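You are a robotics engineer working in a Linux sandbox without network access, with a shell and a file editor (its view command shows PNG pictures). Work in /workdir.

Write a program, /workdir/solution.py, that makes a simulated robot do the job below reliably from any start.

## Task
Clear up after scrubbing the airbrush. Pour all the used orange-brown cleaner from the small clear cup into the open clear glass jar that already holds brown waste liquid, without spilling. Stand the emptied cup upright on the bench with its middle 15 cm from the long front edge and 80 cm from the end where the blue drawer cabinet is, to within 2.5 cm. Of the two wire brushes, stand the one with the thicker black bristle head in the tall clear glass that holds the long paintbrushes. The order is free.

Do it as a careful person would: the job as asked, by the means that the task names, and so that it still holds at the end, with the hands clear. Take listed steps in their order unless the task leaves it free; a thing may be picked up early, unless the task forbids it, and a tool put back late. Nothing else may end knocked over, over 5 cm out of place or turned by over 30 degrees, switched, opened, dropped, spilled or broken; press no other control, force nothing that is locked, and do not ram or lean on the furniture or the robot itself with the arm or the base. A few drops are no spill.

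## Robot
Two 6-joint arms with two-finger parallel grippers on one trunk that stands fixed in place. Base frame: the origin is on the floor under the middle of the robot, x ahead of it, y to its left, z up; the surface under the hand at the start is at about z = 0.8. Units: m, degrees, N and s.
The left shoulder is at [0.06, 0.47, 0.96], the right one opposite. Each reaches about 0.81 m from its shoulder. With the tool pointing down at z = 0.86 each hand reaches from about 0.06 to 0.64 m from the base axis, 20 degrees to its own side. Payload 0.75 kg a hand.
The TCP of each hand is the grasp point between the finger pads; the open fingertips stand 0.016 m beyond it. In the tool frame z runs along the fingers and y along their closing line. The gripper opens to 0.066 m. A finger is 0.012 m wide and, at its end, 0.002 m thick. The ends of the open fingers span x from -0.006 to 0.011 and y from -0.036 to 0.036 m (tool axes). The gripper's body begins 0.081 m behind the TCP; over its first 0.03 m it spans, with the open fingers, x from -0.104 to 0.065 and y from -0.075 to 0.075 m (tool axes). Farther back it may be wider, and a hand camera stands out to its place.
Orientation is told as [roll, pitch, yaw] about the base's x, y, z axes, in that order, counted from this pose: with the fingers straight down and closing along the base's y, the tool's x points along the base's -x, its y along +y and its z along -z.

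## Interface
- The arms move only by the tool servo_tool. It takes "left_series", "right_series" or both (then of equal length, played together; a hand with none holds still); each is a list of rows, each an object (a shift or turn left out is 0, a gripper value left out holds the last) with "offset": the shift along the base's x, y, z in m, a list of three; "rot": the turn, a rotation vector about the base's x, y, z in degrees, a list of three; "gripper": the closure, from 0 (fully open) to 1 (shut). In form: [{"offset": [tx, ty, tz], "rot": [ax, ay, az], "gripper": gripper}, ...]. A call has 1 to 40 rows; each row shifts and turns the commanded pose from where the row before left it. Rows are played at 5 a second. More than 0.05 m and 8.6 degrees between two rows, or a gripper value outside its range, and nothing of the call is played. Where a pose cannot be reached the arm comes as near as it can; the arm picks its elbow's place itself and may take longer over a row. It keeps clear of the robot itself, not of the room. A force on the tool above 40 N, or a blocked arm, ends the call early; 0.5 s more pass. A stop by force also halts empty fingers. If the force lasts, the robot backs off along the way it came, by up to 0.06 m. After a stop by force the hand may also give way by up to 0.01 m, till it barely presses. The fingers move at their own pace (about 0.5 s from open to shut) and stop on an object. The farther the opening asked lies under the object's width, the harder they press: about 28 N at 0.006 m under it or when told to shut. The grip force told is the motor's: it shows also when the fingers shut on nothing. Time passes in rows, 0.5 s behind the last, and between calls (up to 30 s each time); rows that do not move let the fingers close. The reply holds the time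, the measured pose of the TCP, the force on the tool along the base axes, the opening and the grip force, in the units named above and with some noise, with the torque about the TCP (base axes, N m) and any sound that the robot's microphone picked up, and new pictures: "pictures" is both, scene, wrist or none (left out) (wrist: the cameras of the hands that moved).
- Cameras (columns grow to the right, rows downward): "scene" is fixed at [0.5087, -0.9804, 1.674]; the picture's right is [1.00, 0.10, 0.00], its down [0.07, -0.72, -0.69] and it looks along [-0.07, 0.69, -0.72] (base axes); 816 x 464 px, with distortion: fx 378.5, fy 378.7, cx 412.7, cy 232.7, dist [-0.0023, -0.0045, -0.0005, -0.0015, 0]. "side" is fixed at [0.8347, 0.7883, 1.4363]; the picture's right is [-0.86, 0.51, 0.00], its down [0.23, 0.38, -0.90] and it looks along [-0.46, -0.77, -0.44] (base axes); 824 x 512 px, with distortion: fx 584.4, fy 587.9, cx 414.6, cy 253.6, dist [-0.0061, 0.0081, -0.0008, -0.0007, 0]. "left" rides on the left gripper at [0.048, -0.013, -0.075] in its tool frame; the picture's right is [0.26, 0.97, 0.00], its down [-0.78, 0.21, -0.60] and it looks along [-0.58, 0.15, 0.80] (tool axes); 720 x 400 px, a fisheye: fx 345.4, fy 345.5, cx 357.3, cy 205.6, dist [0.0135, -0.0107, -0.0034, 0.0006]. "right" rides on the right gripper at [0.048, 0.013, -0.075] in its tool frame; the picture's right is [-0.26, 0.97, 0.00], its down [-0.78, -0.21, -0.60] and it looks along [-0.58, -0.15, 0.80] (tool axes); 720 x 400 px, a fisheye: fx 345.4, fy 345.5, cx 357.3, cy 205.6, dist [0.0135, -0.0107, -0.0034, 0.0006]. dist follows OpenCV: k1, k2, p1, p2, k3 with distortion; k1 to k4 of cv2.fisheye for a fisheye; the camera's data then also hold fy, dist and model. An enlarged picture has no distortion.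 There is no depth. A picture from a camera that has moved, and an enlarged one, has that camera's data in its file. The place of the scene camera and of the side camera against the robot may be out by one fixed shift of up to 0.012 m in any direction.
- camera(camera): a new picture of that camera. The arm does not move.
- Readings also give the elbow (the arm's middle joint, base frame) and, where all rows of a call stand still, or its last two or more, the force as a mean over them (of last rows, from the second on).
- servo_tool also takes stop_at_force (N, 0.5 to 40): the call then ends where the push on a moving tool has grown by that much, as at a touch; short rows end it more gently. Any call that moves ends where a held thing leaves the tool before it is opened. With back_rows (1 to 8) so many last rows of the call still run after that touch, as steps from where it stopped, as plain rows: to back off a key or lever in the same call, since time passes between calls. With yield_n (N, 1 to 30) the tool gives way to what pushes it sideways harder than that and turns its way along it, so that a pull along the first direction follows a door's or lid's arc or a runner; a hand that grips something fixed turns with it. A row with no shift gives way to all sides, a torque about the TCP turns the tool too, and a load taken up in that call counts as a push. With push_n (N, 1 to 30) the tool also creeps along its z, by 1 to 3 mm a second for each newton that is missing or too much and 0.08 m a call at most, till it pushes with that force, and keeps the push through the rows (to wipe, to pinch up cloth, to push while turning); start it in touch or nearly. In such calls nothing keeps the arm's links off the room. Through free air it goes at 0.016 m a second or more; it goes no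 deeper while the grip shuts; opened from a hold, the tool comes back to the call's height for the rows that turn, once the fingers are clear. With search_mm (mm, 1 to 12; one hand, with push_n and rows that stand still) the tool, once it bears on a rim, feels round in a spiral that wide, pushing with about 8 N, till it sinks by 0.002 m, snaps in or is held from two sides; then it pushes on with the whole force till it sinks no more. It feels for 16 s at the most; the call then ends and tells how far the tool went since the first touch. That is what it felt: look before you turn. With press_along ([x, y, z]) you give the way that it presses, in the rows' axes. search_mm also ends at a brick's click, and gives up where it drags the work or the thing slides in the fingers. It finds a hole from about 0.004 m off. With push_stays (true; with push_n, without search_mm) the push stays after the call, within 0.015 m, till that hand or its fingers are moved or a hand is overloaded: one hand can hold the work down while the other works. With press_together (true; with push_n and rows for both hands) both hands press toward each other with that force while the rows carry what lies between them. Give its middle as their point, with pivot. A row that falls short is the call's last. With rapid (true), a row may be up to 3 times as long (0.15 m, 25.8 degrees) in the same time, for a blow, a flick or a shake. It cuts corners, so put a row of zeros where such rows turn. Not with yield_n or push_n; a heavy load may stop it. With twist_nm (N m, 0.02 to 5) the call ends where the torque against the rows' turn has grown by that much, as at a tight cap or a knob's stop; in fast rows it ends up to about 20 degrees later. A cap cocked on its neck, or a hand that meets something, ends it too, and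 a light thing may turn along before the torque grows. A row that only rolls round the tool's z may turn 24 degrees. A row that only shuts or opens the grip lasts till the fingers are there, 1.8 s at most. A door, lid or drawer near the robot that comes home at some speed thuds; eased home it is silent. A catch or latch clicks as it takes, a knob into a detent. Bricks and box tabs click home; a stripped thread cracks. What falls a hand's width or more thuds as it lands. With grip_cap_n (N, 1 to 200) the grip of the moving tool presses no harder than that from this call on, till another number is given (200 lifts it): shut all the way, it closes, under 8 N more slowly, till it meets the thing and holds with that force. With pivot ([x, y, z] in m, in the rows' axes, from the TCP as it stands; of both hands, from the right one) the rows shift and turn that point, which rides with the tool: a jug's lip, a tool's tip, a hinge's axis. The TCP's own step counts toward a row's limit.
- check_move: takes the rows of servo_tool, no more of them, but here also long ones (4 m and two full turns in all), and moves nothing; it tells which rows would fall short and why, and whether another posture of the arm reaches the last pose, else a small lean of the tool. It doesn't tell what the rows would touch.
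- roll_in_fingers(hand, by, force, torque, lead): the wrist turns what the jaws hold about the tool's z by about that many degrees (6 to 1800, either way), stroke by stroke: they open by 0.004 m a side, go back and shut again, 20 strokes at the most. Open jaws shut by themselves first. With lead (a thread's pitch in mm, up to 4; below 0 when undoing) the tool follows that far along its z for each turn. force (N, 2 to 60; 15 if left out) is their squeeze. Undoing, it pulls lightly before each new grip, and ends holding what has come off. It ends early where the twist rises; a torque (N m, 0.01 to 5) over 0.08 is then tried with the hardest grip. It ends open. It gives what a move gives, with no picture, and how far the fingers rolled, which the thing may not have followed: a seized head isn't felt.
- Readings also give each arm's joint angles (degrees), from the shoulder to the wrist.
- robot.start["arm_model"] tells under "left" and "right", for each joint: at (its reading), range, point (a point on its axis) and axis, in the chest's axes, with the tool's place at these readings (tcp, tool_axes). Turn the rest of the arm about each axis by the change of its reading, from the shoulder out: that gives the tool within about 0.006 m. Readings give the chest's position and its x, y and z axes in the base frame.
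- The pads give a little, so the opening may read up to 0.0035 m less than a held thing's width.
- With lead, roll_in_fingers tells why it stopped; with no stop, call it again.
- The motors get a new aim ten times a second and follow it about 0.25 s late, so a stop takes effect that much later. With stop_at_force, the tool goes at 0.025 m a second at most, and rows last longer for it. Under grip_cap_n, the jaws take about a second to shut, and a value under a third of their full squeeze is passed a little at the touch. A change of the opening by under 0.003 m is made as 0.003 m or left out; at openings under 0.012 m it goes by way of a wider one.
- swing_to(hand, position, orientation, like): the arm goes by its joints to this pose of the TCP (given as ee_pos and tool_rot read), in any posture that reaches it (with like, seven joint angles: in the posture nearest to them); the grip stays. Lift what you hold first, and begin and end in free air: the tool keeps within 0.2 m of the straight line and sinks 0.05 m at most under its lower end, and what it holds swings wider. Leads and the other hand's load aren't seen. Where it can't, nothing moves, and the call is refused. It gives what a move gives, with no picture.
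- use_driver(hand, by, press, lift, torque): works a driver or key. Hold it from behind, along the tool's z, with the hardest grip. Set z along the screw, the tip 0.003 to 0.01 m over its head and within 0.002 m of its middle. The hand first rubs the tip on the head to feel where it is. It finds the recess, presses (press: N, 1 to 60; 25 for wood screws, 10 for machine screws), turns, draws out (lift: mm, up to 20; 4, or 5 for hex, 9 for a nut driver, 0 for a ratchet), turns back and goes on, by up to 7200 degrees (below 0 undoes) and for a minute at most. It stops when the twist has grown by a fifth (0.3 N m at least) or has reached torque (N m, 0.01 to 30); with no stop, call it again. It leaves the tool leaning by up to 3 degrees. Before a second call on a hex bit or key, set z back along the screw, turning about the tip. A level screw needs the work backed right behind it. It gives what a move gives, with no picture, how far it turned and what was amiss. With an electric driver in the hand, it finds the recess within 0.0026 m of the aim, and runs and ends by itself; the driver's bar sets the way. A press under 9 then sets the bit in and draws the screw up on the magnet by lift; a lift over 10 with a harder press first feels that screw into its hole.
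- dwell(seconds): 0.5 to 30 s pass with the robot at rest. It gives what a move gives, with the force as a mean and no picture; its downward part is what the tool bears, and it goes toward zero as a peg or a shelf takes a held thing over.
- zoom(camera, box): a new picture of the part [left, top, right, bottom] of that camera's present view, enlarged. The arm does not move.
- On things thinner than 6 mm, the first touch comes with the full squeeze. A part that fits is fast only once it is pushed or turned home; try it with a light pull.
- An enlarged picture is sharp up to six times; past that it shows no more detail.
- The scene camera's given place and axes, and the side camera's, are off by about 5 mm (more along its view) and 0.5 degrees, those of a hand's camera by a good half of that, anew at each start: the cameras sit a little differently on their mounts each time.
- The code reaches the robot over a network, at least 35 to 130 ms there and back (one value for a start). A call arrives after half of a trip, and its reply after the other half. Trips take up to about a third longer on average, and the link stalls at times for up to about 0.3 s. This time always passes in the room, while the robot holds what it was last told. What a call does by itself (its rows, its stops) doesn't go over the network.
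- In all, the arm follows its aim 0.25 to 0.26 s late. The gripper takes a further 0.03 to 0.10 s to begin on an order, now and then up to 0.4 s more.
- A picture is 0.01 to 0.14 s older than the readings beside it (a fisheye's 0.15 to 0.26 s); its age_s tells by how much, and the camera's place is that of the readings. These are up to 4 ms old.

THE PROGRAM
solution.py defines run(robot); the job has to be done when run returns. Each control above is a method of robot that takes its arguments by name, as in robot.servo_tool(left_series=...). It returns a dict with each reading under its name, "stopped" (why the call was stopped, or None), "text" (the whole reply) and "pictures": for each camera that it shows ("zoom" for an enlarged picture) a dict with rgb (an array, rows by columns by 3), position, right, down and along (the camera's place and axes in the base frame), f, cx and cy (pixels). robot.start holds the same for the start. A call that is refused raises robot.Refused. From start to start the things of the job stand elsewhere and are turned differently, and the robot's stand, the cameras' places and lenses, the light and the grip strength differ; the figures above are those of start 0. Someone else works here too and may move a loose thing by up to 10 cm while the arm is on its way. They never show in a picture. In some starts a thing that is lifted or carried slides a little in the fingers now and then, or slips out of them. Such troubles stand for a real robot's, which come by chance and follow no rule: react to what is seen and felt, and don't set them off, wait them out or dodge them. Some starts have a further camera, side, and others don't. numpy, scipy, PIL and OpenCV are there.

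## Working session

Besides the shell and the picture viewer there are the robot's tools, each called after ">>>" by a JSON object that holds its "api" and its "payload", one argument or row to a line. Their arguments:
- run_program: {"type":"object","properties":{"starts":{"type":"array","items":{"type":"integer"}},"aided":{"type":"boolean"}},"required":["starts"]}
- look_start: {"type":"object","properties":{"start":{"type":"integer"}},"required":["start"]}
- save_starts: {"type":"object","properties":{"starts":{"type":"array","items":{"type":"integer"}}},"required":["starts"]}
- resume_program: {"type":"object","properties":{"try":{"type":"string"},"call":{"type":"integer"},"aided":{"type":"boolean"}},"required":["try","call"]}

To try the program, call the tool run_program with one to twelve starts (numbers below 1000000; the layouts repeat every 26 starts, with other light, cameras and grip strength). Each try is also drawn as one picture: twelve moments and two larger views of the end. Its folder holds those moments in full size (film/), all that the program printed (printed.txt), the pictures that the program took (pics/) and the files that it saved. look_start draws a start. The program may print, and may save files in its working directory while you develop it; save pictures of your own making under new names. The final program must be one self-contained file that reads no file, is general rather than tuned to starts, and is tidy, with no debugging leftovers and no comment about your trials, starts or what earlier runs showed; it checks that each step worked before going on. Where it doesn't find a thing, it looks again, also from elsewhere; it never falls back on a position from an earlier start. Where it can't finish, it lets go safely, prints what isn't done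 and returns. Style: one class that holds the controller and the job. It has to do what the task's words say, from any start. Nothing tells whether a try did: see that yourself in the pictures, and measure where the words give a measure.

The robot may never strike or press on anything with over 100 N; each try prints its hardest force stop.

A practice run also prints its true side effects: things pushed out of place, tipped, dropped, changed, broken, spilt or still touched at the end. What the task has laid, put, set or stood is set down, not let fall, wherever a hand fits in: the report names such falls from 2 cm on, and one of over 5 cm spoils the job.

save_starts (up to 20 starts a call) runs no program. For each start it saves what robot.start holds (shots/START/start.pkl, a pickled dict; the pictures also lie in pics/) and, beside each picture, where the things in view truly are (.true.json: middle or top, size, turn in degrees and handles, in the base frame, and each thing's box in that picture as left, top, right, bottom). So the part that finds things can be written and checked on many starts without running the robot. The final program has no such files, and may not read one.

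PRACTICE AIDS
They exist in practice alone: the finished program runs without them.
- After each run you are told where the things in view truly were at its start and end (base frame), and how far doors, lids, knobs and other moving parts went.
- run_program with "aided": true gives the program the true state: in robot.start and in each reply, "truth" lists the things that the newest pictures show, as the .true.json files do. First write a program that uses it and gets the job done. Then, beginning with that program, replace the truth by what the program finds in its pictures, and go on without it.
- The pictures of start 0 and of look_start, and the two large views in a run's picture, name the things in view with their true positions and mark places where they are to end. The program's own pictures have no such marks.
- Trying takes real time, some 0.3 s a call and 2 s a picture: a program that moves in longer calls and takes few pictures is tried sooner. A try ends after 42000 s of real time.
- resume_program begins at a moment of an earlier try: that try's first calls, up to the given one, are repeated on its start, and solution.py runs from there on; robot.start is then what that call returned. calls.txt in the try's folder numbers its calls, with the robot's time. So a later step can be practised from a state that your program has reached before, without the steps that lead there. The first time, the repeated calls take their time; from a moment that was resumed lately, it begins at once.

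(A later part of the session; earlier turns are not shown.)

>>> {"api": "run_program", "payload": {
  "starts": [1,4,8,16,5,7,9,10],
  "aided": true
}}

```text
start 1: the program ran to its end; ended at 350 s after 211 calls; force stops 3, the hardest at 40 N; side effects: none; picture: runs/009_start1/film.png
truly, at the start (base frame, m): small plastic cup middle [0.667, -0.102, 0.816], turned -90.0 degrees; waste jar middle [0.47, -0.263, 0.847], turned 89.0 degrees; front bench strip top [0.38, -0.1, 0.8], turned -90.0 degrees; big cleaning brush middle [0.412, 0.0, 0.804], turned -90.0 degrees; tall glass middle [0.373, 0.141, 0.875], turned -173.0 degrees; art brush middle [0.354, 0.132, 0.926], turned -155.0 degrees; art brush middle [0.361, 0.123, 0.926], turned -123.0 degrees; art brush middle [0.379, 0.12, 0.926], turned -75.0 degrees; art brush middle [0.388, 0.128, 0.924], turned -79.0 degrees
truly, at the end (base frame, m): small plastic cup middle [0.388, -0.094, 0.816], turned -141.0 degrees; waste jar middle [0.47, -0.263, 0.847], turned 89.0 degrees; front bench strip top [0.38, -0.1, 0.8], turned -90.0 degrees; big cleaning brush middle [0.65, -0.078, 0.81], turned 164.0 degrees; tall glass middle [0.373, 0.141, 0.875], turned -173.0 degrees; art brush middle [0.354, 0.132, 0.926], turned -155.0 degrees; art brush middle [0.361, 0.123, 0.926], turned -123.0 degrees; art brush middle [0.388, 0.128, 0.924], turned -79.0 degrees; art brush middle [0.379, 0.12, 0.926], turned -75.0 degrees; waste jar cap middle [0.58, -0.44, 0.806], turned -90.0 degrees; spray trigger middle [0.675, 0.5, 0.897], slid to -0.0 (shut 0.0, open 0.003)
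truly, parts that move: pliers handle turns from 0 (shut) to 28 (open) degrees: -0 at the start, -0 to -0 on the way, -0 at the end; turntable plate turns from 0 (shut) to 360 (open) degrees: 0 at the start, 0 to 0 on the way, 0 at the end; regulator knob turns from 0 (shut) to 280 (open) degrees: 0 at the start, 0 to 0 on the way, 0 at the end; spray trigger slides from 0 (shut) to 3 (open) mm: -0 at the start, -0 to -0 on the way, -0 at the end
Trouble: the right arm stopped in row 3 (right hand): the force on the tool passed its limit at 40 N (the readings are from after the stop); the commanded pose is now the measured one.
Trouble: the right arm stopped in row 3 (right hand): the force on the tool passed its limit at 40 N (the readings are from after the stop); the commanded pose is now the measured one.
Trouble: the right arm stopped in row 4 (right hand): the force on the tool passed its limit at 40 N (the readings are from after the stop); the commanded pose is now the measured one.
Trouble: there is no clear way into the glass.
Trouble: there is no clear way into the glass.
Trouble: there is no clear way into the glass.
Not done: standing the brush in the glass.

start 4: the program ran to its end; ended at 429 s after 249 calls; force stops 0; side effects: none; picture: runs/009_start4/film.png
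truly, at the start (base frame, m): small plastic cup middle [0.617, -0.102, 0.816], turned -90.0 degrees; waste jar middle [0.436, -0.242, 0.847], turned -148.0 degrees; front bench strip top [0.33, -0.1, 0.8], turned -90.0 degrees; big cleaning brush middle [0.362, 0.0, 0.804], turned -90.0 degrees; tall glass middle [0.433, 0.252, 0.875], turned 72.0 degrees; art brush middle [0.415, 0.244, 0.924], turned 166.0 degrees; art brush middle [0.411, 0.256, 0.926], turned 169.0 degrees; art brush middle [0.422, 0.27, 0.926], turned 121.0 degrees; art brush middle [0.433, 0.273, 0.926], turned 90.0 degrees
truly, at the end (base frame, m): small plastic cup middle [0.342, -0.099, 0.816], turned -103.0 degrees; waste jar middle [0.436, -0.242, 0.847], turned -148.0 degrees; front bench strip top [0.33, -0.1, 0.8], turned -90.0 degrees; big cleaning brush middle [0.434, 0.25, 0.856], turned 67.0 degrees; tall glass middle [0.433, 0.252, 0.875], turned 72.0 degrees; art brush middle [0.422, 0.27, 0.926], turned 121.0 degrees; art brush middle [0.433, 0.273, 0.926], turned 90.0 degrees; art brush middle [0.411, 0.255, 0.926], turned 172.0 degrees; art brush middle [0.415, 0.244, 0.924], turned 166.0 degrees; spray trigger middle [0.625, 0.5, 0.897], slid to -0.0 (shut 0.0, open 0.003); waste jar cap middle [0.53, -0.44, 0.806], turned -90.0 degrees; whole airbrush middle [0.614, 0.5, 0.877], turned -90.0 degrees; air hose middle [0.595, 0.498, 0.813]; blank toy head middle [0.58, -0.735, 0.914], turned -90.0 degrees
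truly, parts that move: pliers handle turns from 0 (shut) to 28 (open) degrees: -0 at the start, -0 to -0 on the way, -0 at the end; turntable plate turns from 0 (shut) to 360 (open) degrees: 0 at the start, 0 to 0 on the way, 0 at the end; spray trigger slides from 0 (shut) to 3 (open) mm: -0 at the start, -0 to -0 on the way, -0 at the end; regulator knob turns from 0 (shut) to 280 (open) degrees: 0 at the start, 0 to 0 on the way, 0 at the end; compressor power key slides from 0 (shut) to 2 (open) mm: -0 at the start, -0 to -0 on the way, -0 at the end
The job is done.

start 8: the program ran to its end; ended at 421 s after 247 calls; force stops 0; side effects: something was spilt; picture: runs/009_start8/film.png
truly, at the start (base frame, m): small plastic cup middle [0.617, -0.152, 0.816], turned -90.0 degrees; waste jar middle [0.427, -0.275, 0.847], turned -162.0 degrees; front bench strip top [0.33, -0.15, 0.8], turned -90.0 degrees; big cleaning brush middle [0.362, -0.05, 0.804], turned -90.0 degrees; tall glass middle [0.307, 0.138, 0.875], turned 57.0 degrees; art brush middle [0.287, 0.135, 0.924], turned 151.0 degrees; art brush middle [0.287, 0.147, 0.926], turned 155.0 degrees; art brush middle [0.301, 0.159, 0.926], turned 107.0 degrees; art brush middle [0.312, 0.158, 0.926], turned 75.0 degrees; airbrush handle middle [0.557, -0.076, 0.806], turned -6.0 degrees
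truly, at the end (base frame, m): small plastic cup middle [0.34, -0.148, 0.816], turned -124.0 degrees; waste jar middle [0.427, -0.275, 0.847], turned -162.0 degrees; front bench strip top [0.33, -0.15, 0.8], turned -90.0 degrees; big cleaning brush middle [0.307, 0.141, 0.857], turned -45.0 degrees; tall glass middle [0.307, 0.138, 0.875], turned 57.0 degrees; art brush middle [0.301, 0.159, 0.926], turned 107.0 degrees; art brush middle [0.313, 0.158, 0.926], turned 75.0 degrees; art brush middle [0.287, 0.147, 0.926], turned 155.0 degrees; art brush middle [0.287, 0.135, 0.924], turned 151.0 degrees; spray trigger middle [0.625, 0.45, 0.897], slid to -0.0 (shut 0.0, open 0.003); waste jar cap middle [0.53, -0.49, 0.806], turned -90.0 degrees; whole airbrush middle [0.614, 0.45, 0.877], turned -90.0 degrees; air hose middle [0.595, 0.448, 0.813]
truly, parts that move: pliers handle turns from 0 (shut) to 28 (open) degrees: -0 at the start, -0 to -0 on the way, -0 at the end; turntable plate turns from 0 (shut) to 360 (open) degrees: 0 at the start, 0 to 0 on the way, 0 at the end; spray trigger slides from 0 (shut) to 3 (open) mm: -0 at the start, -0 to -0 on the way, -0 at the end; regulator knob turns from 0 (shut) to 280 (open) degrees: 0 at the start, 0 to 0 on the way, 0 at the end; compressor power key slides from 0 (shut) to 2 (open) mm: -0 at the start, -0 to -0 on the way, -0 at the end
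The job is done.

start 16: the program ran to its end; ended at 1188 s after 795 calls; force stops 0; side effects: none; picture: runs/009_start16/film.png
truly, at the start (base frame, m): small plastic cup middle [0.617, -0.102, 0.816], turned -90.0 degrees; waste jar middle [0.353, -0.24, 0.847], turned -105.0 degrees; front bench strip top [0.33, -0.1, 0.8], turned -90.0 degrees; big cleaning brush middle [0.362, 0.0, 0.804], turned -90.0 degrees; tall glass middle [0.392, 0.072, 0.875], turned -96.0 degrees; art brush middle [0.396, 0.052, 0.926], turned -78.0 degrees; whole airbrush middle [0.614, 0.5, 0.877], turned -90.0 degrees; art brush middle [0.407, 0.057, 0.926], turned -47.0 degrees; art brush middle [0.414, 0.073, 0.926], turned 1.0 degrees; art brush middle [0.408, 0.084, 0.924], turned -2.0 degrees; air hose middle [0.595, 0.498, 0.813]; airbrush stand middle [0.625, 0.51, 0.846], turned -90.0 degrees; regulator knob middle [0.791, 0.45, 0.984], turned to 0.0 degrees (shut 0.0, open 280.0); compressor power key middle [0.786, 0.581, 0.965], slid to -0.0 (shut 0.0, open 0.002)
truly, at the end (base frame, m): small plastic cup middle [0.34, -0.102, 0.816], turned -121.0 degrees; waste jar middle [0.353, -0.24, 0.847], turned -105.0 degrees; front bench strip top [0.33, -0.1, 0.8], turned -90.0 degrees; big cleaning brush middle [0.36, -0.015, 0.804], turned 90.0 degrees; tall glass middle [0.392, 0.072, 0.875], turned -96.0 degrees; waste jar cap middle [0.53, -0.44, 0.806], turned -90.0 degrees; spray trigger middle [0.625, 0.5, 0.897], slid to -0.0 (shut 0.0, open 0.003); whole airbrush middle [0.614, 0.5, 0.877], turned -90.0 degrees; air hose middle [0.595, 0.498, 0.813]
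truly, parts that move: regulator knob turns from 0 (shut) to 280 (open) degrees: 0 at the start, 0 to 0 on the way, 0 at the end; compressor power key slides from 0 (shut) to 2 (open) mm: -0 at the start, -0 to -0 on the way, -0 at the end; pliers handle turns from 0 (shut) to 28 (open) degrees: -0 at the start, -0 to -0 on the way, -0 at the end; spray trigger slides from 0 (shut) to 3 (open) mm: -0 at the start, -0 to -0 on the way, -0 at the end; soft side of the wash bottle slides from 0 (shut) to 5 (open) mm: -0 at the start, -0 to -0 on the way, -0 at the end; turntable plate turns from 0 (shut) to 360 (open) degrees: 0 at the start, 0 to 0 on the way, 0 at the end
Trouble: the brush is not in the hand.
Trouble: the brush is not in the hand.
Trouble: the brush is not in the hand.
Trouble: the brush is not in the hand.
Trouble: the brush is not in the hand.
Trouble: the brush is not in the hand.
Not done: standing the brush in the glass.

start 5: the program ran to its end; ended at 520 s after 308 calls; force stops 0; side effects: none; picture: runs/009_start5/film.png
truly, at the start (base frame, m): small plastic cup middle [0.667, -0.102, 0.816], turned -90.0 degrees; waste jar middle [0.431, -0.213, 0.847], turned 114.0 degrees; front bench strip top [0.38, -0.1, 0.8], turned -90.0 degrees; big cleaning brush middle [0.412, 0.0, 0.804], turned -90.0 degrees; tall glass middle [0.472, 0.221, 0.875], turned -140.0 degrees; art brush middle [0.461, 0.203, 0.926], turned -121.0 degrees; art brush middle [0.472, 0.199, 0.926], turned -90.0 degrees; art brush middle [0.489, 0.206, 0.926], turned -42.0 degrees; art brush middle [0.492, 0.219, 0.924], turned -45.0 degrees
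truly, at the end (base frame, m): small plastic cup middle [0.387, -0.097, 0.816], turned -127.0 degrees; waste jar middle [0.431, -0.213, 0.847], turned 114.0 degrees; front bench strip top [0.38, -0.1, 0.8], turned -90.0 degrees; big cleaning brush middle [0.467, 0.223, 0.857], turned -40.0 degrees; tall glass middle [0.472, 0.221, 0.875], turned -140.0 degrees; art brush middle [0.461, 0.203, 0.926], turned -121.0 degrees; art brush middle [0.492, 0.219, 0.924], turned -45.0 degrees; art brush middle [0.473, 0.199, 0.926], turned -88.0 degrees; art brush middle [0.489, 0.206, 0.926], turned -42.0 degrees; waste jar cap middle [0.58, -0.44, 0.806], turned -90.0 degrees; spray trigger middle [0.675, 0.5, 0.897], slid to -0.0 (shut 0.0, open 0.003)
truly, parts that move: pliers handle turns from 0 (shut) to 28 (open) degrees: -0 at the start, -0 to -0 on the way, -0 at the end; turntable plate turns from 0 (shut) to 360 (open) degrees: 0 at the start, 0 to 0 on the way, 0 at the end; spray trigger slides from 0 (shut) to 3 (open) mm: -0 at the start, -0 to -0 on the way, -0 at the end; regulator knob turns from 0 (shut) to 280 (open) degrees: 0 at the start, 0 to 0 on the way, 0 at the end; soft side of the wash bottle slides from 0 (shut) to 5 (open) mm: -0 at the start, -0 to -0 on the way, -0 at the end
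Trouble: the brush is not in the hand.
The job is done.

start 7: the program ran to its end; ended at 418 s after 246 calls; force stops 0; side effects: none; picture: runs/009_start7/film.png
truly, at the start (base frame, m): small plastic cup middle [0.667, -0.102, 0.816], turned -90.0 degrees; waste jar middle [0.447, -0.288, 0.847], turned 156.0 degrees; front bench strip top [0.38, -0.1, 0.8], turned -90.0 degrees; big cleaning brush middle [0.412, 0.0, 0.804], turned -90.0 degrees; tall glass middle [0.498, 0.24, 0.875], turned -55.0 degrees; art brush middle [0.515, 0.227, 0.926], turned -37.0 degrees; art brush middle [0.52, 0.238, 0.926], turned -6.0 degrees; art brush middle [0.502, 0.259, 0.924], turned 39.0 degrees; art brush middle [0.514, 0.255, 0.926], turned 42.0 degrees
truly, at the end (base frame, m): small plastic cup middle [0.39, -0.094, 0.816], turned -98.0 degrees; waste jar middle [0.447, -0.288, 0.847], turned 156.0 degrees; front bench strip top [0.38, -0.1, 0.8], turned -90.0 degrees; big cleaning brush middle [0.495, 0.239, 0.855], turned 23.0 degrees; tall glass middle [0.498, 0.24, 0.875], turned -55.0 degrees; art brush middle [0.502, 0.259, 0.924], turned 39.0 degrees; art brush middle [0.514, 0.255, 0.926], turned 43.0 degrees; art brush middle [0.52, 0.238, 0.926], turned -6.0 degrees; art brush middle [0.515, 0.227, 0.926], turned -38.0 degrees; waste jar cap middle [0.58, -0.44, 0.806], turned -90.0 degrees; spray trigger middle [0.675, 0.5, 0.897], slid to -0.0 (shut 0.0, open 0.003)
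truly, parts that move: pliers handle turns from 0 (shut) to 28 (open) degrees: -0 at the start, -0 to -0 on the way, -0 at the end; turntable plate turns from 0 (shut) to 360 (open) degrees: 0 at the start, 0 to 0 on the way, 0 at the end; regulator knob turns from 0 (shut) to 280 (open) degrees: 0 at the start, 0 to 0 on the way, 0 at the end; compressor power key slides from 0 (shut) to 2 (open) mm: -0 at the start, -0 to -0 on the way, -0 at the end; spray trigger slides from 0 (shut) to 3 (open) mm: -0 at the start, -0 to -0 on the way, -0 at the end; soft side of the wash bottle slides from 0 (shut) to 5 (open) mm: -0 at the start, -0 to -0 on the way, -0 at the end
The job is done.

start 9: the program ran to its end; ended at 412 s after 249 calls; force stops 0; side effects: none; picture: runs/009_start9/film.png
truly, at the start (base frame, m): small plastic cup middle [0.667, -0.102, 0.816], turned -90.0 degrees; waste jar middle [0.388, -0.234, 0.847], turned -41.0 degrees; front bench strip top [0.38, -0.1, 0.8], turned -90.0 degrees; big cleaning brush middle [0.412, 0.0, 0.804], turned -90.0 degrees; tall glass middle [0.459, 0.151, 0.875], turned -61.0 degrees; art brush middle [0.474, 0.137, 0.926], turned -43.0 degrees; art brush middle [0.465, 0.17, 0.924], turned 33.0 degrees; art brush middle [0.48, 0.147, 0.926], turned -11.0 degrees; art brush middle [0.477, 0.164, 0.926], turned 37.0 degrees
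truly, at the end (base frame, m): small plastic cup middle [0.39, -0.099, 0.816], turned -111.0 degrees; waste jar middle [0.388, -0.234, 0.847], turned -41.0 degrees; front bench strip top [0.38, -0.1, 0.8], turned -90.0 degrees; big cleaning brush middle [0.458, 0.152, 0.856], turned -90.0 degrees; tall glass middle [0.459, 0.151, 0.875], turned -61.0 degrees; art brush middle [0.465, 0.17, 0.924], turned 33.0 degrees; art brush middle [0.477, 0.164, 0.926], turned 37.0 degrees; art brush middle [0.48, 0.147, 0.926], turned -12.0 degrees; art brush middle [0.474, 0.137, 0.926], turned -43.0 degrees; waste jar cap middle [0.58, -0.44, 0.806], turned -90.0 degrees; spray trigger middle [0.675, 0.5, 0.897], slid to -0.0 (shut 0.0, open 0.003)
truly, parts that move: pliers handle turns from 0 (shut) to 28 (open) degrees: -0 at the start, -0 to -0 on the way, -0 at the end; turntable plate turns from 0 (shut) to 360 (open) degrees: 0 at the start, 0 to 0 on the way, 0 at the end; regulator knob turns from 0 (shut) to 280 (open) degrees: 0 at the start, 0 to 0 on the way, 0 at the end; compressor power key slides from 0 (shut) to 2 (open) mm: -0 at the start, -0 to -0 on the way, -0 at the end; spray trigger slides from 0 (shut) to 3 (open) mm: -0 at the start, -0 to -0 on the way, -0 at the end; soft side of the wash bottle slides from 0 (shut) to 5 (open) mm: -0 at the start, -0 to -0 on the way, -0 at the end
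The job is done.

start 10: the program ran to its end; ended at 507 s after 302 calls; force stops 0; side effects: none; picture: runs/009_start10/film.png
truly, at the start (base frame, m): small plastic cup middle [0.667, -0.152, 0.816], turned -90.0 degrees; waste jar middle [0.491, -0.232, 0.847], turned 144.0 degrees; front bench strip top [0.38, -0.15, 0.8], turned -90.0 degrees; big cleaning brush middle [0.412, -0.05, 0.804], turned -90.0 degrees; tall glass middle [0.451, 0.187, 0.875], turned 133.0 degrees; art brush middle [0.437, 0.17, 0.926], turned -129.0 degrees; art brush middle [0.429, 0.186, 0.926], turned -177.0 degrees; art brush middle [0.45, 0.167, 0.924], turned -133.0 degrees; art brush middle [0.433, 0.197, 0.926], turned 151.0 degrees
truly, at the end (base frame, m): small plastic cup middle [0.389, -0.149, 0.816], turned -112.0 degrees; waste jar middle [0.491, -0.232, 0.847], turned 144.0 degrees; front bench strip top [0.38, -0.15, 0.8], turned -90.0 degrees; big cleaning brush middle [0.449, 0.192, 0.858], turned -7.0 degrees; tall glass middle [0.451, 0.187, 0.875], turned 133.0 degrees; art brush middle [0.433, 0.197, 0.926], turned 151.0 degrees; art brush middle [0.429, 0.186, 0.926], turned -177.0 degrees; art brush middle [0.437, 0.17, 0.926], turned -129.0 degrees; art brush middle [0.45, 0.167, 0.924], turned -133.0 degrees; waste jar cap middle [0.58, -0.49, 0.806], turned -90.0 degrees; spray trigger middle [0.675, 0.45, 0.897], slid to -0.0 (shut 0.0, open 0.003); whole airbrush middle [0.664, 0.45, 0.877], turned -90.0 degrees
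truly, parts that move: pliers handle turns from 0 (shut) to 28 (open) degrees: -0 at the start, -0 to -0 on the way, -0 at the end; turntable plate turns from 0 (shut) to 360 (open) degrees: 0 at the start, 0 to 0 on the way, 0 at the end; regulator knob turns from 0 (shut) to 280 (open) degrees: 0 at the start, 0 to 0 on the way, 0 at the end; spray trigger slides from 0 (shut) to 3 (open) mm: -0 at the start, -0 to -0 on the way, -0 at the end; compressor power key slides from 0 (shut) to 2 (open) mm: -0 at the start, -0 to -0 on the way, -0 at the end
Trouble: the glass is no longer where it was.
The job is done.
```

```bash
cd /workdir; for s in 1 8; do echo == $s; cut -c1-230 runs/009_start$s/log.txt; done
```

```text
== 1
[57 t88] likely jar 17 [-3. -4.] 0.68 | 17 [ 326. -155.] 0.53 | 17 [ 106. -179.] 0.34 | 17 [326. 380.] 0.37 | 17 [-164.  402.] 0.21 | 17 [-248.  379.] 0.23
[60 t88] examine jar None [-3. -4.] -> [-2. -4.] : sc [-3. -3.] 0.67 | ri [-3. -4.] 0.69 | le [  3. -11.] 0.45
[60 t88] likely glass 17 [ 1. -5.] 0.50 | 17 [ 422. -563.] 0.31 | 17 [ 208. -586.] 0.23 | 17 [400.  43.] 0.20 | 17 [ 18. -75.] 0.17 | 17 [ 15. -58.] 0.18
[63 t88] examine glass None [ 1. -5.] -> [ 2. -4.] : sc [ 0. -4.] 0.65 | ri [ 2. -3.] 0.53 | le [ 4. -7.] 0.58
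     sides [  5  11  17  23  41  47  53  89  95 101 107 113 119 125 131]
[63 t88] likely cup 17 [-3. -7.] 0.59 | 17 [129. 222.] 0.26 | 17 [ 123. -450.] 0.30 | 17 [ 106. -102.] 0.33 | 17 [-439.  -33.] 0.33 | 17 [-438.  156.] 0.25
[66 t88] examine cup None [-3. -7.] -> [-1. -3.] : sc [-2.  1.] 0.45 | ri [-3. -6.] 0.56 | le [  5. -12.] 0.63
[66 t88] likely brush 17 [-2. -5.] 0.57 | 17 [ 239. -235.] 0.43 | 17 [293.  42.] 0.24 | 17 [ 343. -256.] 0.28 | 17 [ 132. -410.] 0.32 | 17 [143.  62.] 0.40
[69 t88] examine brush None [-2. -5.] -> [-2. -4.] : sc [-2. -3.] 0.75 | ri [-2. -5.] 0.74 | le [-13.  -5.] 0.42
     wire -3
   STOP call 80 stopped in row 3 (right hand): the force on the tool passed its limit at 40 N (the readings are from after the stop); the commanded pose is now the measured one
   TEXT call 80 stops so far: 1, the hardest at 40 N
[80 t169] PRINT Trouble: the right arm stopped in row 3 (right hand): the force on the tool passed its limit at 40 N (the readings are from after the stop); the commanded pose is now the measured one. stand_brush/take_brush/move/g
   TEXT call 81 stops so far: 1, the hardest at 40 N
   TEXT call 82 stops so far: 1, the hardest at 40 N
   TEXT call 84 stops so far: 1, the hardest at 40 N
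   TEXT call 85 stops so far: 1, the hardest at 40 N
   TEXT call 86 stops so far: 1, the hardest at 40 N
   STOP call 88 stopped in row 3 (right hand): the force on the tool passed its limit at 40 N (the readings are from after the stop); the commanded pose is now the measured one
   TEXT call 88 stops so far: 2, the hardest at 40 N
[88 t180] PRINT Trouble: the right arm stopped in row 3 (right hand): the force on the tool passed its limit at 40 N (the readings are from after the stop); the commanded pose is now the measured one. stand_brush/take_brush/move/g
   TEXT call 89 stops so far: 2, the hardest at 40 N
   TEXT call 90 stops so far: 2, the hardest at 40 N
   TEXT call 92 stops so far: 2, the hardest at 40 N
   TEXT call 93 stops so far: 2, the hardest at 40 N
   TEXT call 94 stops so far: 2, the hardest at 40 N
   TEXT call 96 stops so far: 2, the hardest at 40 N
[99 t190] examine brush right [-2. -4.] -> [-2. -5.] : sc [-0. -3.] 0.74 | ri [-2. -5.] 0.77 | le [-1. -4.] 0.42
     wire -4
   TEXT call 100 stops so far: 2, the hardest at 40 N
   TEXT call 101 stops so far: 2, the hardest at 40 N
   TEXT call 102 stops so far: 2, the hardest at 40 N
[105 t195] examine brush right [-2. -5.] -> [-2. -5.] : sc [ 3. -3.] 0.55 | ri [-2. -6.] 0.73 | le [-2. -3.] 0.42
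     wire -3
   TEXT call 106 stops so far: 2, the hardest at 40 N
   TEXT call 107 stops so far: 2, the hardest at 40 N
   TEXT call 108 stops so far: 2, the hardest at 40 N
   TEXT call 109 stops so far: 2, the hardest at 40 N
   TEXT call 110 stops so far: 2, the hardest at 40 N
   TEXT call 111 stops so far: 2, the hardest at 40 N
   TEXT call 112 stops so far: 2, the hardest at 40 N
   TEXT call 113 stops so far: 2, the hardest at 40 N
   TEXT call 114 stops so far: 2, the hardest at 40 N
   TEXT call 115 stops so far: 2, the hardest at 40 N
[115 t212] seized right brush [-31.  -4.   7.] tilt 89 z [0.834, 0.844] w 0.0078
   STOP call 116 stopped in row 4 (right hand): the force on the tool passed its limit at 40 N (the readings are from after the stop); the commanded pose is now the measured one
   TEXT call 116 stops so far: 3, the hardest at 40 N
[116 t214] PRINT Trouble: the right arm stopped in row 4 (right hand): the force on the tool passed its limit at 40 N (the readings are from after the stop); the commanded pose is now the measured one. stand_brush/lay_brush/travel
   TEXT call 117 stops so far: 3, the hardest at 40 N
   TEXT call 118 stops so far: 3, the hardest at 40 N
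[122 t216] examine glass right [ 2. -4.] -> [ 1. -4.] : sc [ 0. -4.] 0.65 | ri [-1.  2.] 0.13 | le [ 3. -5.] 0.58
[122 t216] PRINT Trouble: there is no clear way into the glass. stand_brush/plan_way_in
   TEXT call 123 stops so far: 3, the hardest at 40 N
   TEXT call 124 stops so far: 3, the hardest at 40 N
[128 t219] examine glass right [ 1. -4.] -> [ 2. -4.] : sc [ 1. -4.] 0.64 | ri [  5. -12.] 0.12 | le [ 3. -4.] 0.59
[128 t219] PRINT Trouble: there is no clear way into the glass. stand_brush/plan_way_in
   TEXT call 129 stops so far: 3, the hardest at 40 N
   TEXT call 130 stops so far: 3, the hardest at 40 N
[134 t222] examine glass right [ 2. -4.] -> [ 1. -4.] : sc [ 0. -4.] 0.65 | ri [-2.  4.] 0.16 | le [ 3. -5.] 0.59
[134 t222] PRINT Trouble: there is no clear way into the glass. stand_brush/plan_way_in
   TEXT call 135 stops so far: 3, the hardest at 40 N
   TEXT call 136 stops so far: 3, the hardest at 40 N
   TEXT call 138 stops so far: 3, the hardest at 40 N
   TEXT call 139 stops so far: 3, the hardest at 40 N
   TEXT call 140 stops so far: 3, the hardest at 40 N
   TEXT call 141 stops so far: 3, the hardest at 40 N
   TEXT call 142 stops so far: 3, the hardest at 40 N
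   TEXT call 143 stops so far: 3, the hardest at 40 N
[147 t242] examine cup right [-1. -3.] -> [-0. -6.] : sc [-1. -6.] 0.62 | ri [-1. -6.] 0.58 | le [ 4. -9.] 0.61
   TEXT call 148 stops so far: 3, the hardest at 40 N
   TEXT call 149 stops so far: 3, the hardest at 40 N
   TEXT call 150 stops so far: 3, the hardest at 40 N
[153 t249] examine cup right [-0. -5.] -> [ 1. -5.] : sc [-1. -6.] 0.59 | ri [ 2. -5.] 0.45 | le [ 4. -9.] 0.48
   TEXT call 154 stops so far: 3, the hardest at 40 N
   TEXT call 155 stops so far: 3, the hardest at 40 N
   TEXT call 156 stops so far: 3, the hardest at 40 N
   TEXT call 157 stops so far: 3, the hardest at 40 N
   TEXT call 158 stops so far: 3, the hardest at 40 N
   TEXT call 159 stops so far: 3, the hardest at 40 N
   TEXT call 160 stops so far: 3, the hardest at 40 N
[160 t260] seized right cup [ 9.  5. 15.] tilt 1 z [0.834, 0.866] w 0.0363
[161 t260] cup in hand [2.  0.5 0.5] 40 0.62 floor 0.41 [ 9.  5. 15.] tilt 1 z [0.834, 0.866] w 0.0363
   TEXT call 162 stops so far: 3, the hardest at 40 N
   TEXT call 163 stops so far: 3, the hardest at 40 N
   TEXT call 165 stops so far: 3, the hardest at 40 N
   TEXT call 166 stops so far: 3, the hardest at 40 N
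   TEXT call 167 stops so far: 3, the hardest at 40 N
[169 t272] cup in hand [2. 0. 1.] 40 0.62 floor 0.37 [13.  3. 10.] tilt 1 z [0.924, 0.957] w 0.0363
[172 t272] examine jar right [-2. -4.] -> [-1. -5.] : sc [-1. -3.] 0.61 | ri [-1. -6.] 0.42 | le [  2. -10.] 0.43
   TEXT call 173 stops so far: 3, the hardest at 40 N
   TEXT call 174 stops so far: 3, the hardest at 40 N
   TEXT call 175 stops so far: 3, the hardest at 40 N
[178 t278] examine jar right [-1. -5.] -> [-2. -5.] : sc [-2. -4.] 0.60 | ri [-2. -5.] 0.49 | le [  2. -12.] 0.40
   TEXT call 179 stops so far: 3, the hardest at 40 N
   TEXT call 180 stops so far: 3, the hardest at 40 N
   TEXT call 181 stops so far: 3, the hardest at 40 N
   TEXT call 182 stops so far: 3, the hardest at 40 N
   TEXT call 183 stops so far: 3, the hardest at 40 N
   TEXT call 184 stops so far: 3, the hardest at 40 N
   TEXT call 185 stops so far: 3, the hardest at 40 N
   TEXT call 186 stops so far: 3, the hardest at 40 N
[187 t306] cup in hand [2.  0.5 0.5] 40 0.51 floor 0.89 [13.  4. 11.] tilt 2 z [0.918, 0.951] w 0.0361
   TEXT call 188 stops so far: 3, the hardest at 40 N
   TEXT call 189 stops so far: 3, the hardest at 40 N
   TEXT call 190 stops so far: 3, the hardest at 40 N
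   TEXT call 191 stops so far: 3, the hardest at 40 N
[193 t316] cup in hand [1.5 0.5 1.5] 40 0.54 floor 0.84 [10.  4. 13.] tilt 2 z [0.815, 0.848] w 0.0361
   TEXT call 194 stops so far: 3, the hardest at 40 N
   TEXT call 195 stops so far: 3, the hardest at 40 N
[195 t320] release right [11.  4. 13.] tilt 2 z [0.8, 0.833] w 0.0361
   TEXT call 196 stops so far: 3, the hardest at 40 N
   TEXT call 197 stops so far: 3, the hardest at 40 N
   TEXT call 198 stops so far: 3, the hardest at 40 N
   TEXT call 199 stops so far: 3, the hardest at 40 N
   TEXT call 200 stops so far: 3, the hardest at 40 N
   TEXT call 201 stops so far: 3, the hardest at 40 N
[205 t335] examine cup right [ 2. -5.] -> [-0. -6.] : sc [ 1. -2.] 0.67 | ri [-0. -6.] 0.82 | le [ 1. -9.] 0.25
   TEXT call 206 stops so far: 3, the hardest at 40 N
   TEXT call 207 stops so far: 3, the hardest at 40 N
   TEXT call 208 stops so far: 3, the hardest at 40 N
   TEXT call 209 stops so far: 3, the hardest at 40 N
   TEXT call 210 stops so far: 3, the hardest at 40 N
   TEXT call 211 stops so far: 3, the hardest at 40 N
[211 t350] PRINT Not done: standing the brush in the glass. 
  err right [-0.5 -0.1  0.2  0.3  0.8 -1.8  0.  -0.  -0.1] [ 2.2  1.2 -1.8  0.3 -1.5 -1.3]
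  err left [-1.1 -0.1 -0.1  4.4 -0.8 -0.2  0.2 -0.   0. ] [-2.3 -0.8  0.2 -0.3  1.8 -0.7]
real 953.8364500999451 cpu 95.881834072 MB 483.548 goal [ 0.3898 -0.099   0.8   ]
== 8
[57 t86] likely jar 17 [ 2. -1.] 0.71 | 17 [ 331. -189.] 0.47 | 17 [ 104. -216.] 0.39 | 17 [-187.  426.] 0.30 | 17 [325. 351.] 0.32 | 17 [76. -6.] 0.28
[60 t86] examine jar None [ 2. -1.] -> [3. 1.] : sc [2. 1.] 0.71 | ri [3. 1.] 0.69 | le [ 5. -0.] 0.61
[60 t86] likely glass 17 [1. 0.] 0.57 | 17 [ 447. -598.] 0.31 | 17 [ 226. -626.] 0.26 | 17 [442. -52.] 0.25 | 17 [-62.  11.] 0.24 | 17 [ 36. -50.] 0.22
[63 t86] examine glass None [1. 0.] -> [1. 2.] : sc [1. 2.] 0.71 | ri [2. 4.] 0.57 | le [2. 0.] 0.66
     sides [  9  15  21  27  45  51  57  63  75  81  87  93  99 105 111 117 123 129 135 141 147 153]
[63 t86] likely cup 17 [2. 0.] 0.67 | 17 [151. 348.] 0.54 | 17 [133. 171.] 0.40 | 17 [-51. 485.] 0.31 | 17 [114. -95.] 0.34 | 17 [132. 228.] 0.28
[66 t86] examine cup None [2. 0.] -> [3. 4.] : sc [2. 8.] 0.49 | ri [3. 1.] 0.54 | le [4. 1.] 0.61
[66 t86] likely brush 17 [ 368. -164.] 0.35 | 17 [ 246. -229.] 0.47 | 17 [ 148. -216.] 0.45 | 17 [-0.  0.] 0.55 | 17 [147.  70.] 0.39 | 17 [286.  61.] 0.31
[69 t86] examine brush None [-0.  0.] -> [0. 2.] : sc [-0.  2.] 0.77 | ri [0. 2.] 0.77 | le [1. 2.] 0.70
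     wire -1
[83 t166] examine brush right [0. 2.] -> [ 0. -0.] : sc [-0.  1.] 0.76 | ri [-0. -1.] 0.75 | le [2. 0.] 0.70
     wire -3
[89 t170] examine brush right [ 0. -0.] -> [-1.  1.] : sc [0. 4.] 0.52 | ri [-1.  1.] 0.77 | le [1. 2.] 0.68
     wire -2
[94 t181] seized right brush [-32.  -0.  12.] tilt 89 z [0.832, 0.842] w 0.0076
[106 t212] release right [-30.   1.  12.] tilt 89 z [0.803, 0.813] w 0.0076
[112 t219] examine brush right [2. 1.] -> [3. 0.] : sc [7. 3.] 0.60 | ri [3. 0.] 0.76 | le [1. 4.] 0.51
     wire 0
[128 t244] examine brush left [3. 0.] -> [3. 1.] : sc [4. 2.] 0.70 | ri [4. 3.] 0.76 | le [2. 0.] 0.85
     wire 0
[132 t247] examine brush left [3. 1.] -> [3. 1.] : sc [4. 2.] 0.66 | ri [3. 3.] 0.75 | le [3. 1.] 0.87
     wire 1
[137 t258] seized left brush [-21.  -1.  41.] tilt 90 z [0.839, 0.852] w 0.008
[142 t260] examine glass left [1. 2.] -> [0. 2.] : sc [0. 2.] 0.72 | ri [1. 5.] 0.13
[151 t275] examine glass left [0. 2.] -> [1. 2.] : sc [0. 2.] 0.51 | ri [1. 6.] 0.50 | le [-1. -0.] 0.27
[152 t275] brush in hand [ 0.2  0.  18.2] 45 [-22.  -1.  45.] tilt 166 z [0.972, 1.07] w 0.008
[157 t280] examine glass left [1. 2.] -> [1. 3.] : sc [1. 2.] 0.70 | ri [1. 6.] 0.53 | le [3. 0.] 0.11
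[158 t280] brush in hand [ 0.2  0.  18.2] 45 [-21.  -2.  45.] tilt 165 z [0.965, 1.063] w 0.0076
[164 t290] release left [-22.  -3.  45.] tilt 172 z [0.865, 0.963] w 0.0076
[172 t304] in glass {'scene': np.float64(0.44), 'right': np.float64(0.41), 'left': np.float64(0.88)} {'name': 'big cleaning brush', 'centre': [0.307, 0.141, 0.857], 'size': [0.009, 0.008, 0.098], 'yaw': -45.0, 'tilt': 147, 'foot_t
[183 t318] examine cup right [3. 4.] -> [3. 2.] : sc [1. 8.] 0.47 | ri [2. 1.] 0.57 | le [5. 1.] 0.61
[191 t326] examine cup right [3. 2.] -> [2. 1.] : sc [1. 1.] 0.63 | ri [2. 1.] 0.53 | le [4. 2.] 0.53
[196 t336] seized right cup [10.  1. 11.] tilt 2 z [0.84, 0.873] w 0.0356
[197 t336] cup in hand [-1.   0.5  0.5] 41 0.62 floor 0.36 [10.  1. 11.] tilt 2 z [0.84, 0.873] w 0.0356
[205 t348] cup in hand [-1.   0.5  2. ] 40 0.55 floor 0.31 [10. -1. 11.] tilt 1 z [0.926, 0.959] w 0.0356
[208 t348] examine jar right [3. 1.] -> [ 2. -1.] : sc [2. 0.] 0.61 | ri [ 2. -1.] 0.47 | le [ 5. -3.] 0.54
[215 t355] examine jar right [ 2. -1.] -> [3. 0.] : sc [2. 1.] 0.61 | ri [ 3. -0.] 0.58 | le [ 5. -3.] 0.54
[224 t382] cup in hand [-0.5  1.   0.5] 42 0.48 floor 0.86 [10. -1. 11.] tilt 3 z [0.92, 0.954] w 0.0356
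[229 t390] cup in hand [ 1.   1.  -3.5] 34 0.53 floor 0.56 [11.  1. 11.] tilt 2 z [0.812, 0.845] w 0.0356
[232 t394] release right [11.  0. 10.] tilt 8 z [0.798, 0.837] w 0.0352
[242 t408] examine cup right [ 3. -3.] -> [ 2. -1.] : sc [2. 3.] 0.64 | ri [ 2. -1.] 0.80 | le [ 3. -1.] 0.28
[247 t421] PRINT The job is done. 
  err right [ 0.3  0.3 -0.6 -0.9 -0.  -6.4  0.2  0.1 -0.4] [ 3.   3.5 -4.9 -0.2  0.6 -0.7]
  err left [-0.1 -0.  -0.   0.  -0.5 -1.3 -0.  -0.3  0.1] [-3.6  0.9  4.3  0.3 -0.5 -0.5]
real 716.5738434791565 cpu 91.82143315 MB 444.164 goal [ 0.343  -0.1509  0.8   ]
```

```bash
cd /workdir && echo == 16; cut -c1-200 runs/009_start16/log.txt | sed -n 7,28p;  echo == 5; cut -c1-200 runs/009_start5/log.txt | grep -B9 -A4 PRINT | head -16; echo == 10;  cut -c1-200 runs/009_start10/log.txt | grep -E "glass|sides"; grep -h "cup in hand" runs/009_*/log.txt | awk '{for(i=1;i<=NF;i++) if($i=="floor") printf "%s/%s ", $(i-1),$(i+1); if(NR%4==0) print ""}'
```

```text
== 16
[66 t88] examine cup None [ 5. -9.] -> [ 4. -8.] : sc [  5. -12.] 0.53 | ri [ 3. -8.] 0.54 | le [ 3. -3.] 0.66
[66 t88] likely brush 17 [287.  51.] 0.23 | 17 [152.  61.] 0.38 | 17 [ 354. -259.] 0.24 | 17 [ 2. -6.] 0.43 | 17 [ 245. -240.] 0.34 | 17 [253. 312.] 0.27
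[69 t88] examine brush None [ 2. -6.] -> [ 4. -4.] : sc [ 5. -9.] 0.81 | ri [ 2. -3.] 0.78 | le [8. 0.] 0.49
     wire -2
[83 t170] examine brush right [ 4. -4.] -> [ 3. -5.] : sc [ 5. -8.] 0.76 | ri [ 3. -5.] 0.84 | le [8. 1.] 0.40
     wire -2
[87 t173] examine brush right [ 3. -5.] -> [ 4. -5.] : sc [  4. -10.] 0.66 | ri [ 4. -5.] 0.84 | le [1. 1.] 0.36
     wire -2
[93 t186] seized right brush [ 33.   6. -13.] tilt 90 z [0.837, 0.847] w 0.0073
[104 t211] release right [29. -3. -7.] tilt 90 z [0.803, 0.813] w 0.0073
[110 t217] examine brush right [ 1. -5.] -> [ 5. -6.] : sc [ 7. -9.] 0.77 | ri [ 5. -6.] 0.83 | le [ 7. -7.] 0.79
     wire -4
[126 t241] examine brush right [ 5. -6.] -> [ 6. -6.] : sc [ 7. -8.] 0.76 | ri [ 6. -6.] 0.74 | le [ 7. -6.] 0.77
     wire -4
[130 t243] examine brush right [ 6. -6.] -> [ 7. -6.] : sc [ 8. -9.] 0.70 | ri [ 6. -6.] 0.72 | le [ 7. -6.] 0.77
     wire -4
[135 t255] seized right brush [-25.   4.  13.] tilt 90 z [0.834, 0.843] w 0.0078
[139 t262] release right [-26.   4.  13.] tilt 90 z [0.801, 0.811] w 0.0078
[145 t269] examine brush right [ 7. -3.] -> [ 6. -5.] : sc [ 7. -8.] 0.73 | ri [ 5. -5.] 0.76 | le [ 7. -6.] 0.76
     wire -3
[156 t278] examine brush right [ 6. -5.] -> [ 6. -5.] : sc [ 6. -8.] 0.72 | ri [ 6. -5.] 0.75 | le [ 7. -6.] 0.75
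     wire -3
== 5
[63 t88] likely cup 17 [-1. -8.] 0.65 | 17 [ 107. -104.] 0.37 | 17 [-436.  237.] 0.35 | 17 [129. 219.] 0.25 | 17 [-442.  -39.] 0.28 | 17 [112. 115.] 0.25
[66 t88] examine cup None [-1. -8.] -> [ 1. -3.] : sc [-3.  0.] 0.47 | ri [ 0. -6.] 0.53 | le [  8. -10.] 0.62
[66 t88] likely brush 17 [-1. -5.] 0.57 | 17 [290.  51.] 0.32 | 17 [146.  61.] 0.42 | 17 [ 143. -225.] 0.49 | 17 [ 239. -238.] 0.44 | 17 [ 294. -266.] 0.31
[69 t88] examine brush None [-1. -5.] -> [-1. -3.] : sc [-2. -3.] 0.80 | ri [-1. -3.] 0.74 | le [-1. -4.] 0.71
     wire -2
[84 t171] examine brush left [-1. -3.] -> [-2. -6.] : sc [-2. -3.] 0.78 | ri [-1. -3.] 0.75 | le [-2. -6.] 0.80
     wire -5
[90 t176] examine brush left [-2. -6.] -> [-2. -5.] : sc [  1. -12.] 0.45 | ri [-1. -2.] 0.72 | le [-2. -6.] 0.75
     wire -4
[99 t190] PRINT Trouble: the brush is not in the hand. stand_brush/take_brush/seize/insist
[130 t249] likely brush 7 [-0. -6.] 0.57 | 7 [-83.  21.] 0.06 | 7 [97. 87.] 0.06 | 7 [ 33. 116.] 0.09 | 7 [147.  60.] 0.38 | 7 [-31. -11.] 0.15
[133 t249] examine brush None [-0. -6.] -> [-2. -3.] : sc [-2. -3.] 0.75 | ri [-2. -3.] 0.76 | le [ 2. -3.] 0.22
     wire -1
[147 t270] examine brush left [-2. -3.] -> [-1. -4.] : sc [-2. -3.] 0.79 | ri [-2. -3.] 0.74 | le [-1. -5.] 0.83
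--
[258 t435] seized right cup [ 6.  7. 12.] tilt 4 z [0.84, 0.875] w 0.0344
== 10
[60 t86] likely glass 17 [-8.  2.] 0.49 | 17 [340. -96.] 0.27 | 17 [ 345. -648.] 0.36 | 17 [ 126. -669.] 0.24 | 17 [-247.  -58.] 0.24 | 17 [-238. -615.] 0.20
[63 t86] examine glass None [-8.  2.] -> [-9.  3.] : sc [-9.  3.] 0.59 | ri [-9.  6.] 0.52 | le [-7.  2.] 0.66
     sides [  5  11  17  23  29  35  41  47  53  59  95 101 107 125 131 137]
[145 t267] examine glass left [-9.  3.] -> [-9.  3.] : sc [-9.  3.] 0.58 | ri [-7. 10.] 0.23
[154 t281] examine glass left [-9.  3.] -> None : sc [-8.  4.] 0.22 | ri [-6.  9.] 0.45 | le [-6.  1.] 0.22
[154 t281] PRINT Trouble: the glass is no longer where it was. stand_brush/confirm
[184 t334] likely glass 7 [-9.  1.] 0.45 | 7 [-71.  -3.] 0.23 | 7 [-69.  29.] 0.23 | 7 [-12. -59.] 0.19 | 7 [ 47. -24.] 0.18 | 7 [-72. -30.] 0.19
[187 t334] examine glass None [-9.  1.] -> [-9.  3.] : sc [-9.  3.] 0.57 | ri [-10.   7.] 0.47 | le [-6. -1.] 0.52
     sides [-13   5  11  17  23  29  35  41  47  53  59  65  95 101 107 119 125 131 137]
[193 t341] examine glass left [-9.  3.] -> [-7. -1.] : sc [-9.  2.] 0.59 | ri [-9.  7.] 0.46 | le [-6. -2.] 0.55
[201 t352] examine glass left [-7. -1.] -> [-9.  7.] : sc [-2. 10.] 0.27 | ri [-9.  7.] 0.47 | le [-10.   3.] 0.21
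[207 t357] examine glass left [-9.  7.] -> [-9.  3.] : sc [-9.  2.] 0.38 | ri [-9.  8.] 0.46 | le [-6.  3.] 0.25
[227 t385] in glass {'scene': np.float64(0.32), 'right': np.float64(0.32), 'left': np.float64(0.8)} {'name': 'big cleaning brush', 'centre': [0.449, 0.192, 0.858], 'size': [0.009, 0.008, 0.098], 'yaw'
0.62/0.41 0.62/0.37 0.51/0.89 0.54/0.84 
0.65/0.37 0.67/0.37 0.57/0.68 0.64/0.75 
0.63/0.31 0.69/0.30 0.58/0.88 0.63/0.90 
0.63/0.33 0.65/0.43 0.55/0.82 0.59/0.85 
0.56/0.30 0.47/0.24 0.39/0.73 0.46/0.65 
0.61/0.38 0.62/0.35 0.48/0.89 0.55/0.85 
0.62/0.36 0.55/0.31 0.48/0.86 0.53/0.56 
0.62/0.34 0.53/0.29 0.55/0.86 0.56/0.81 
```

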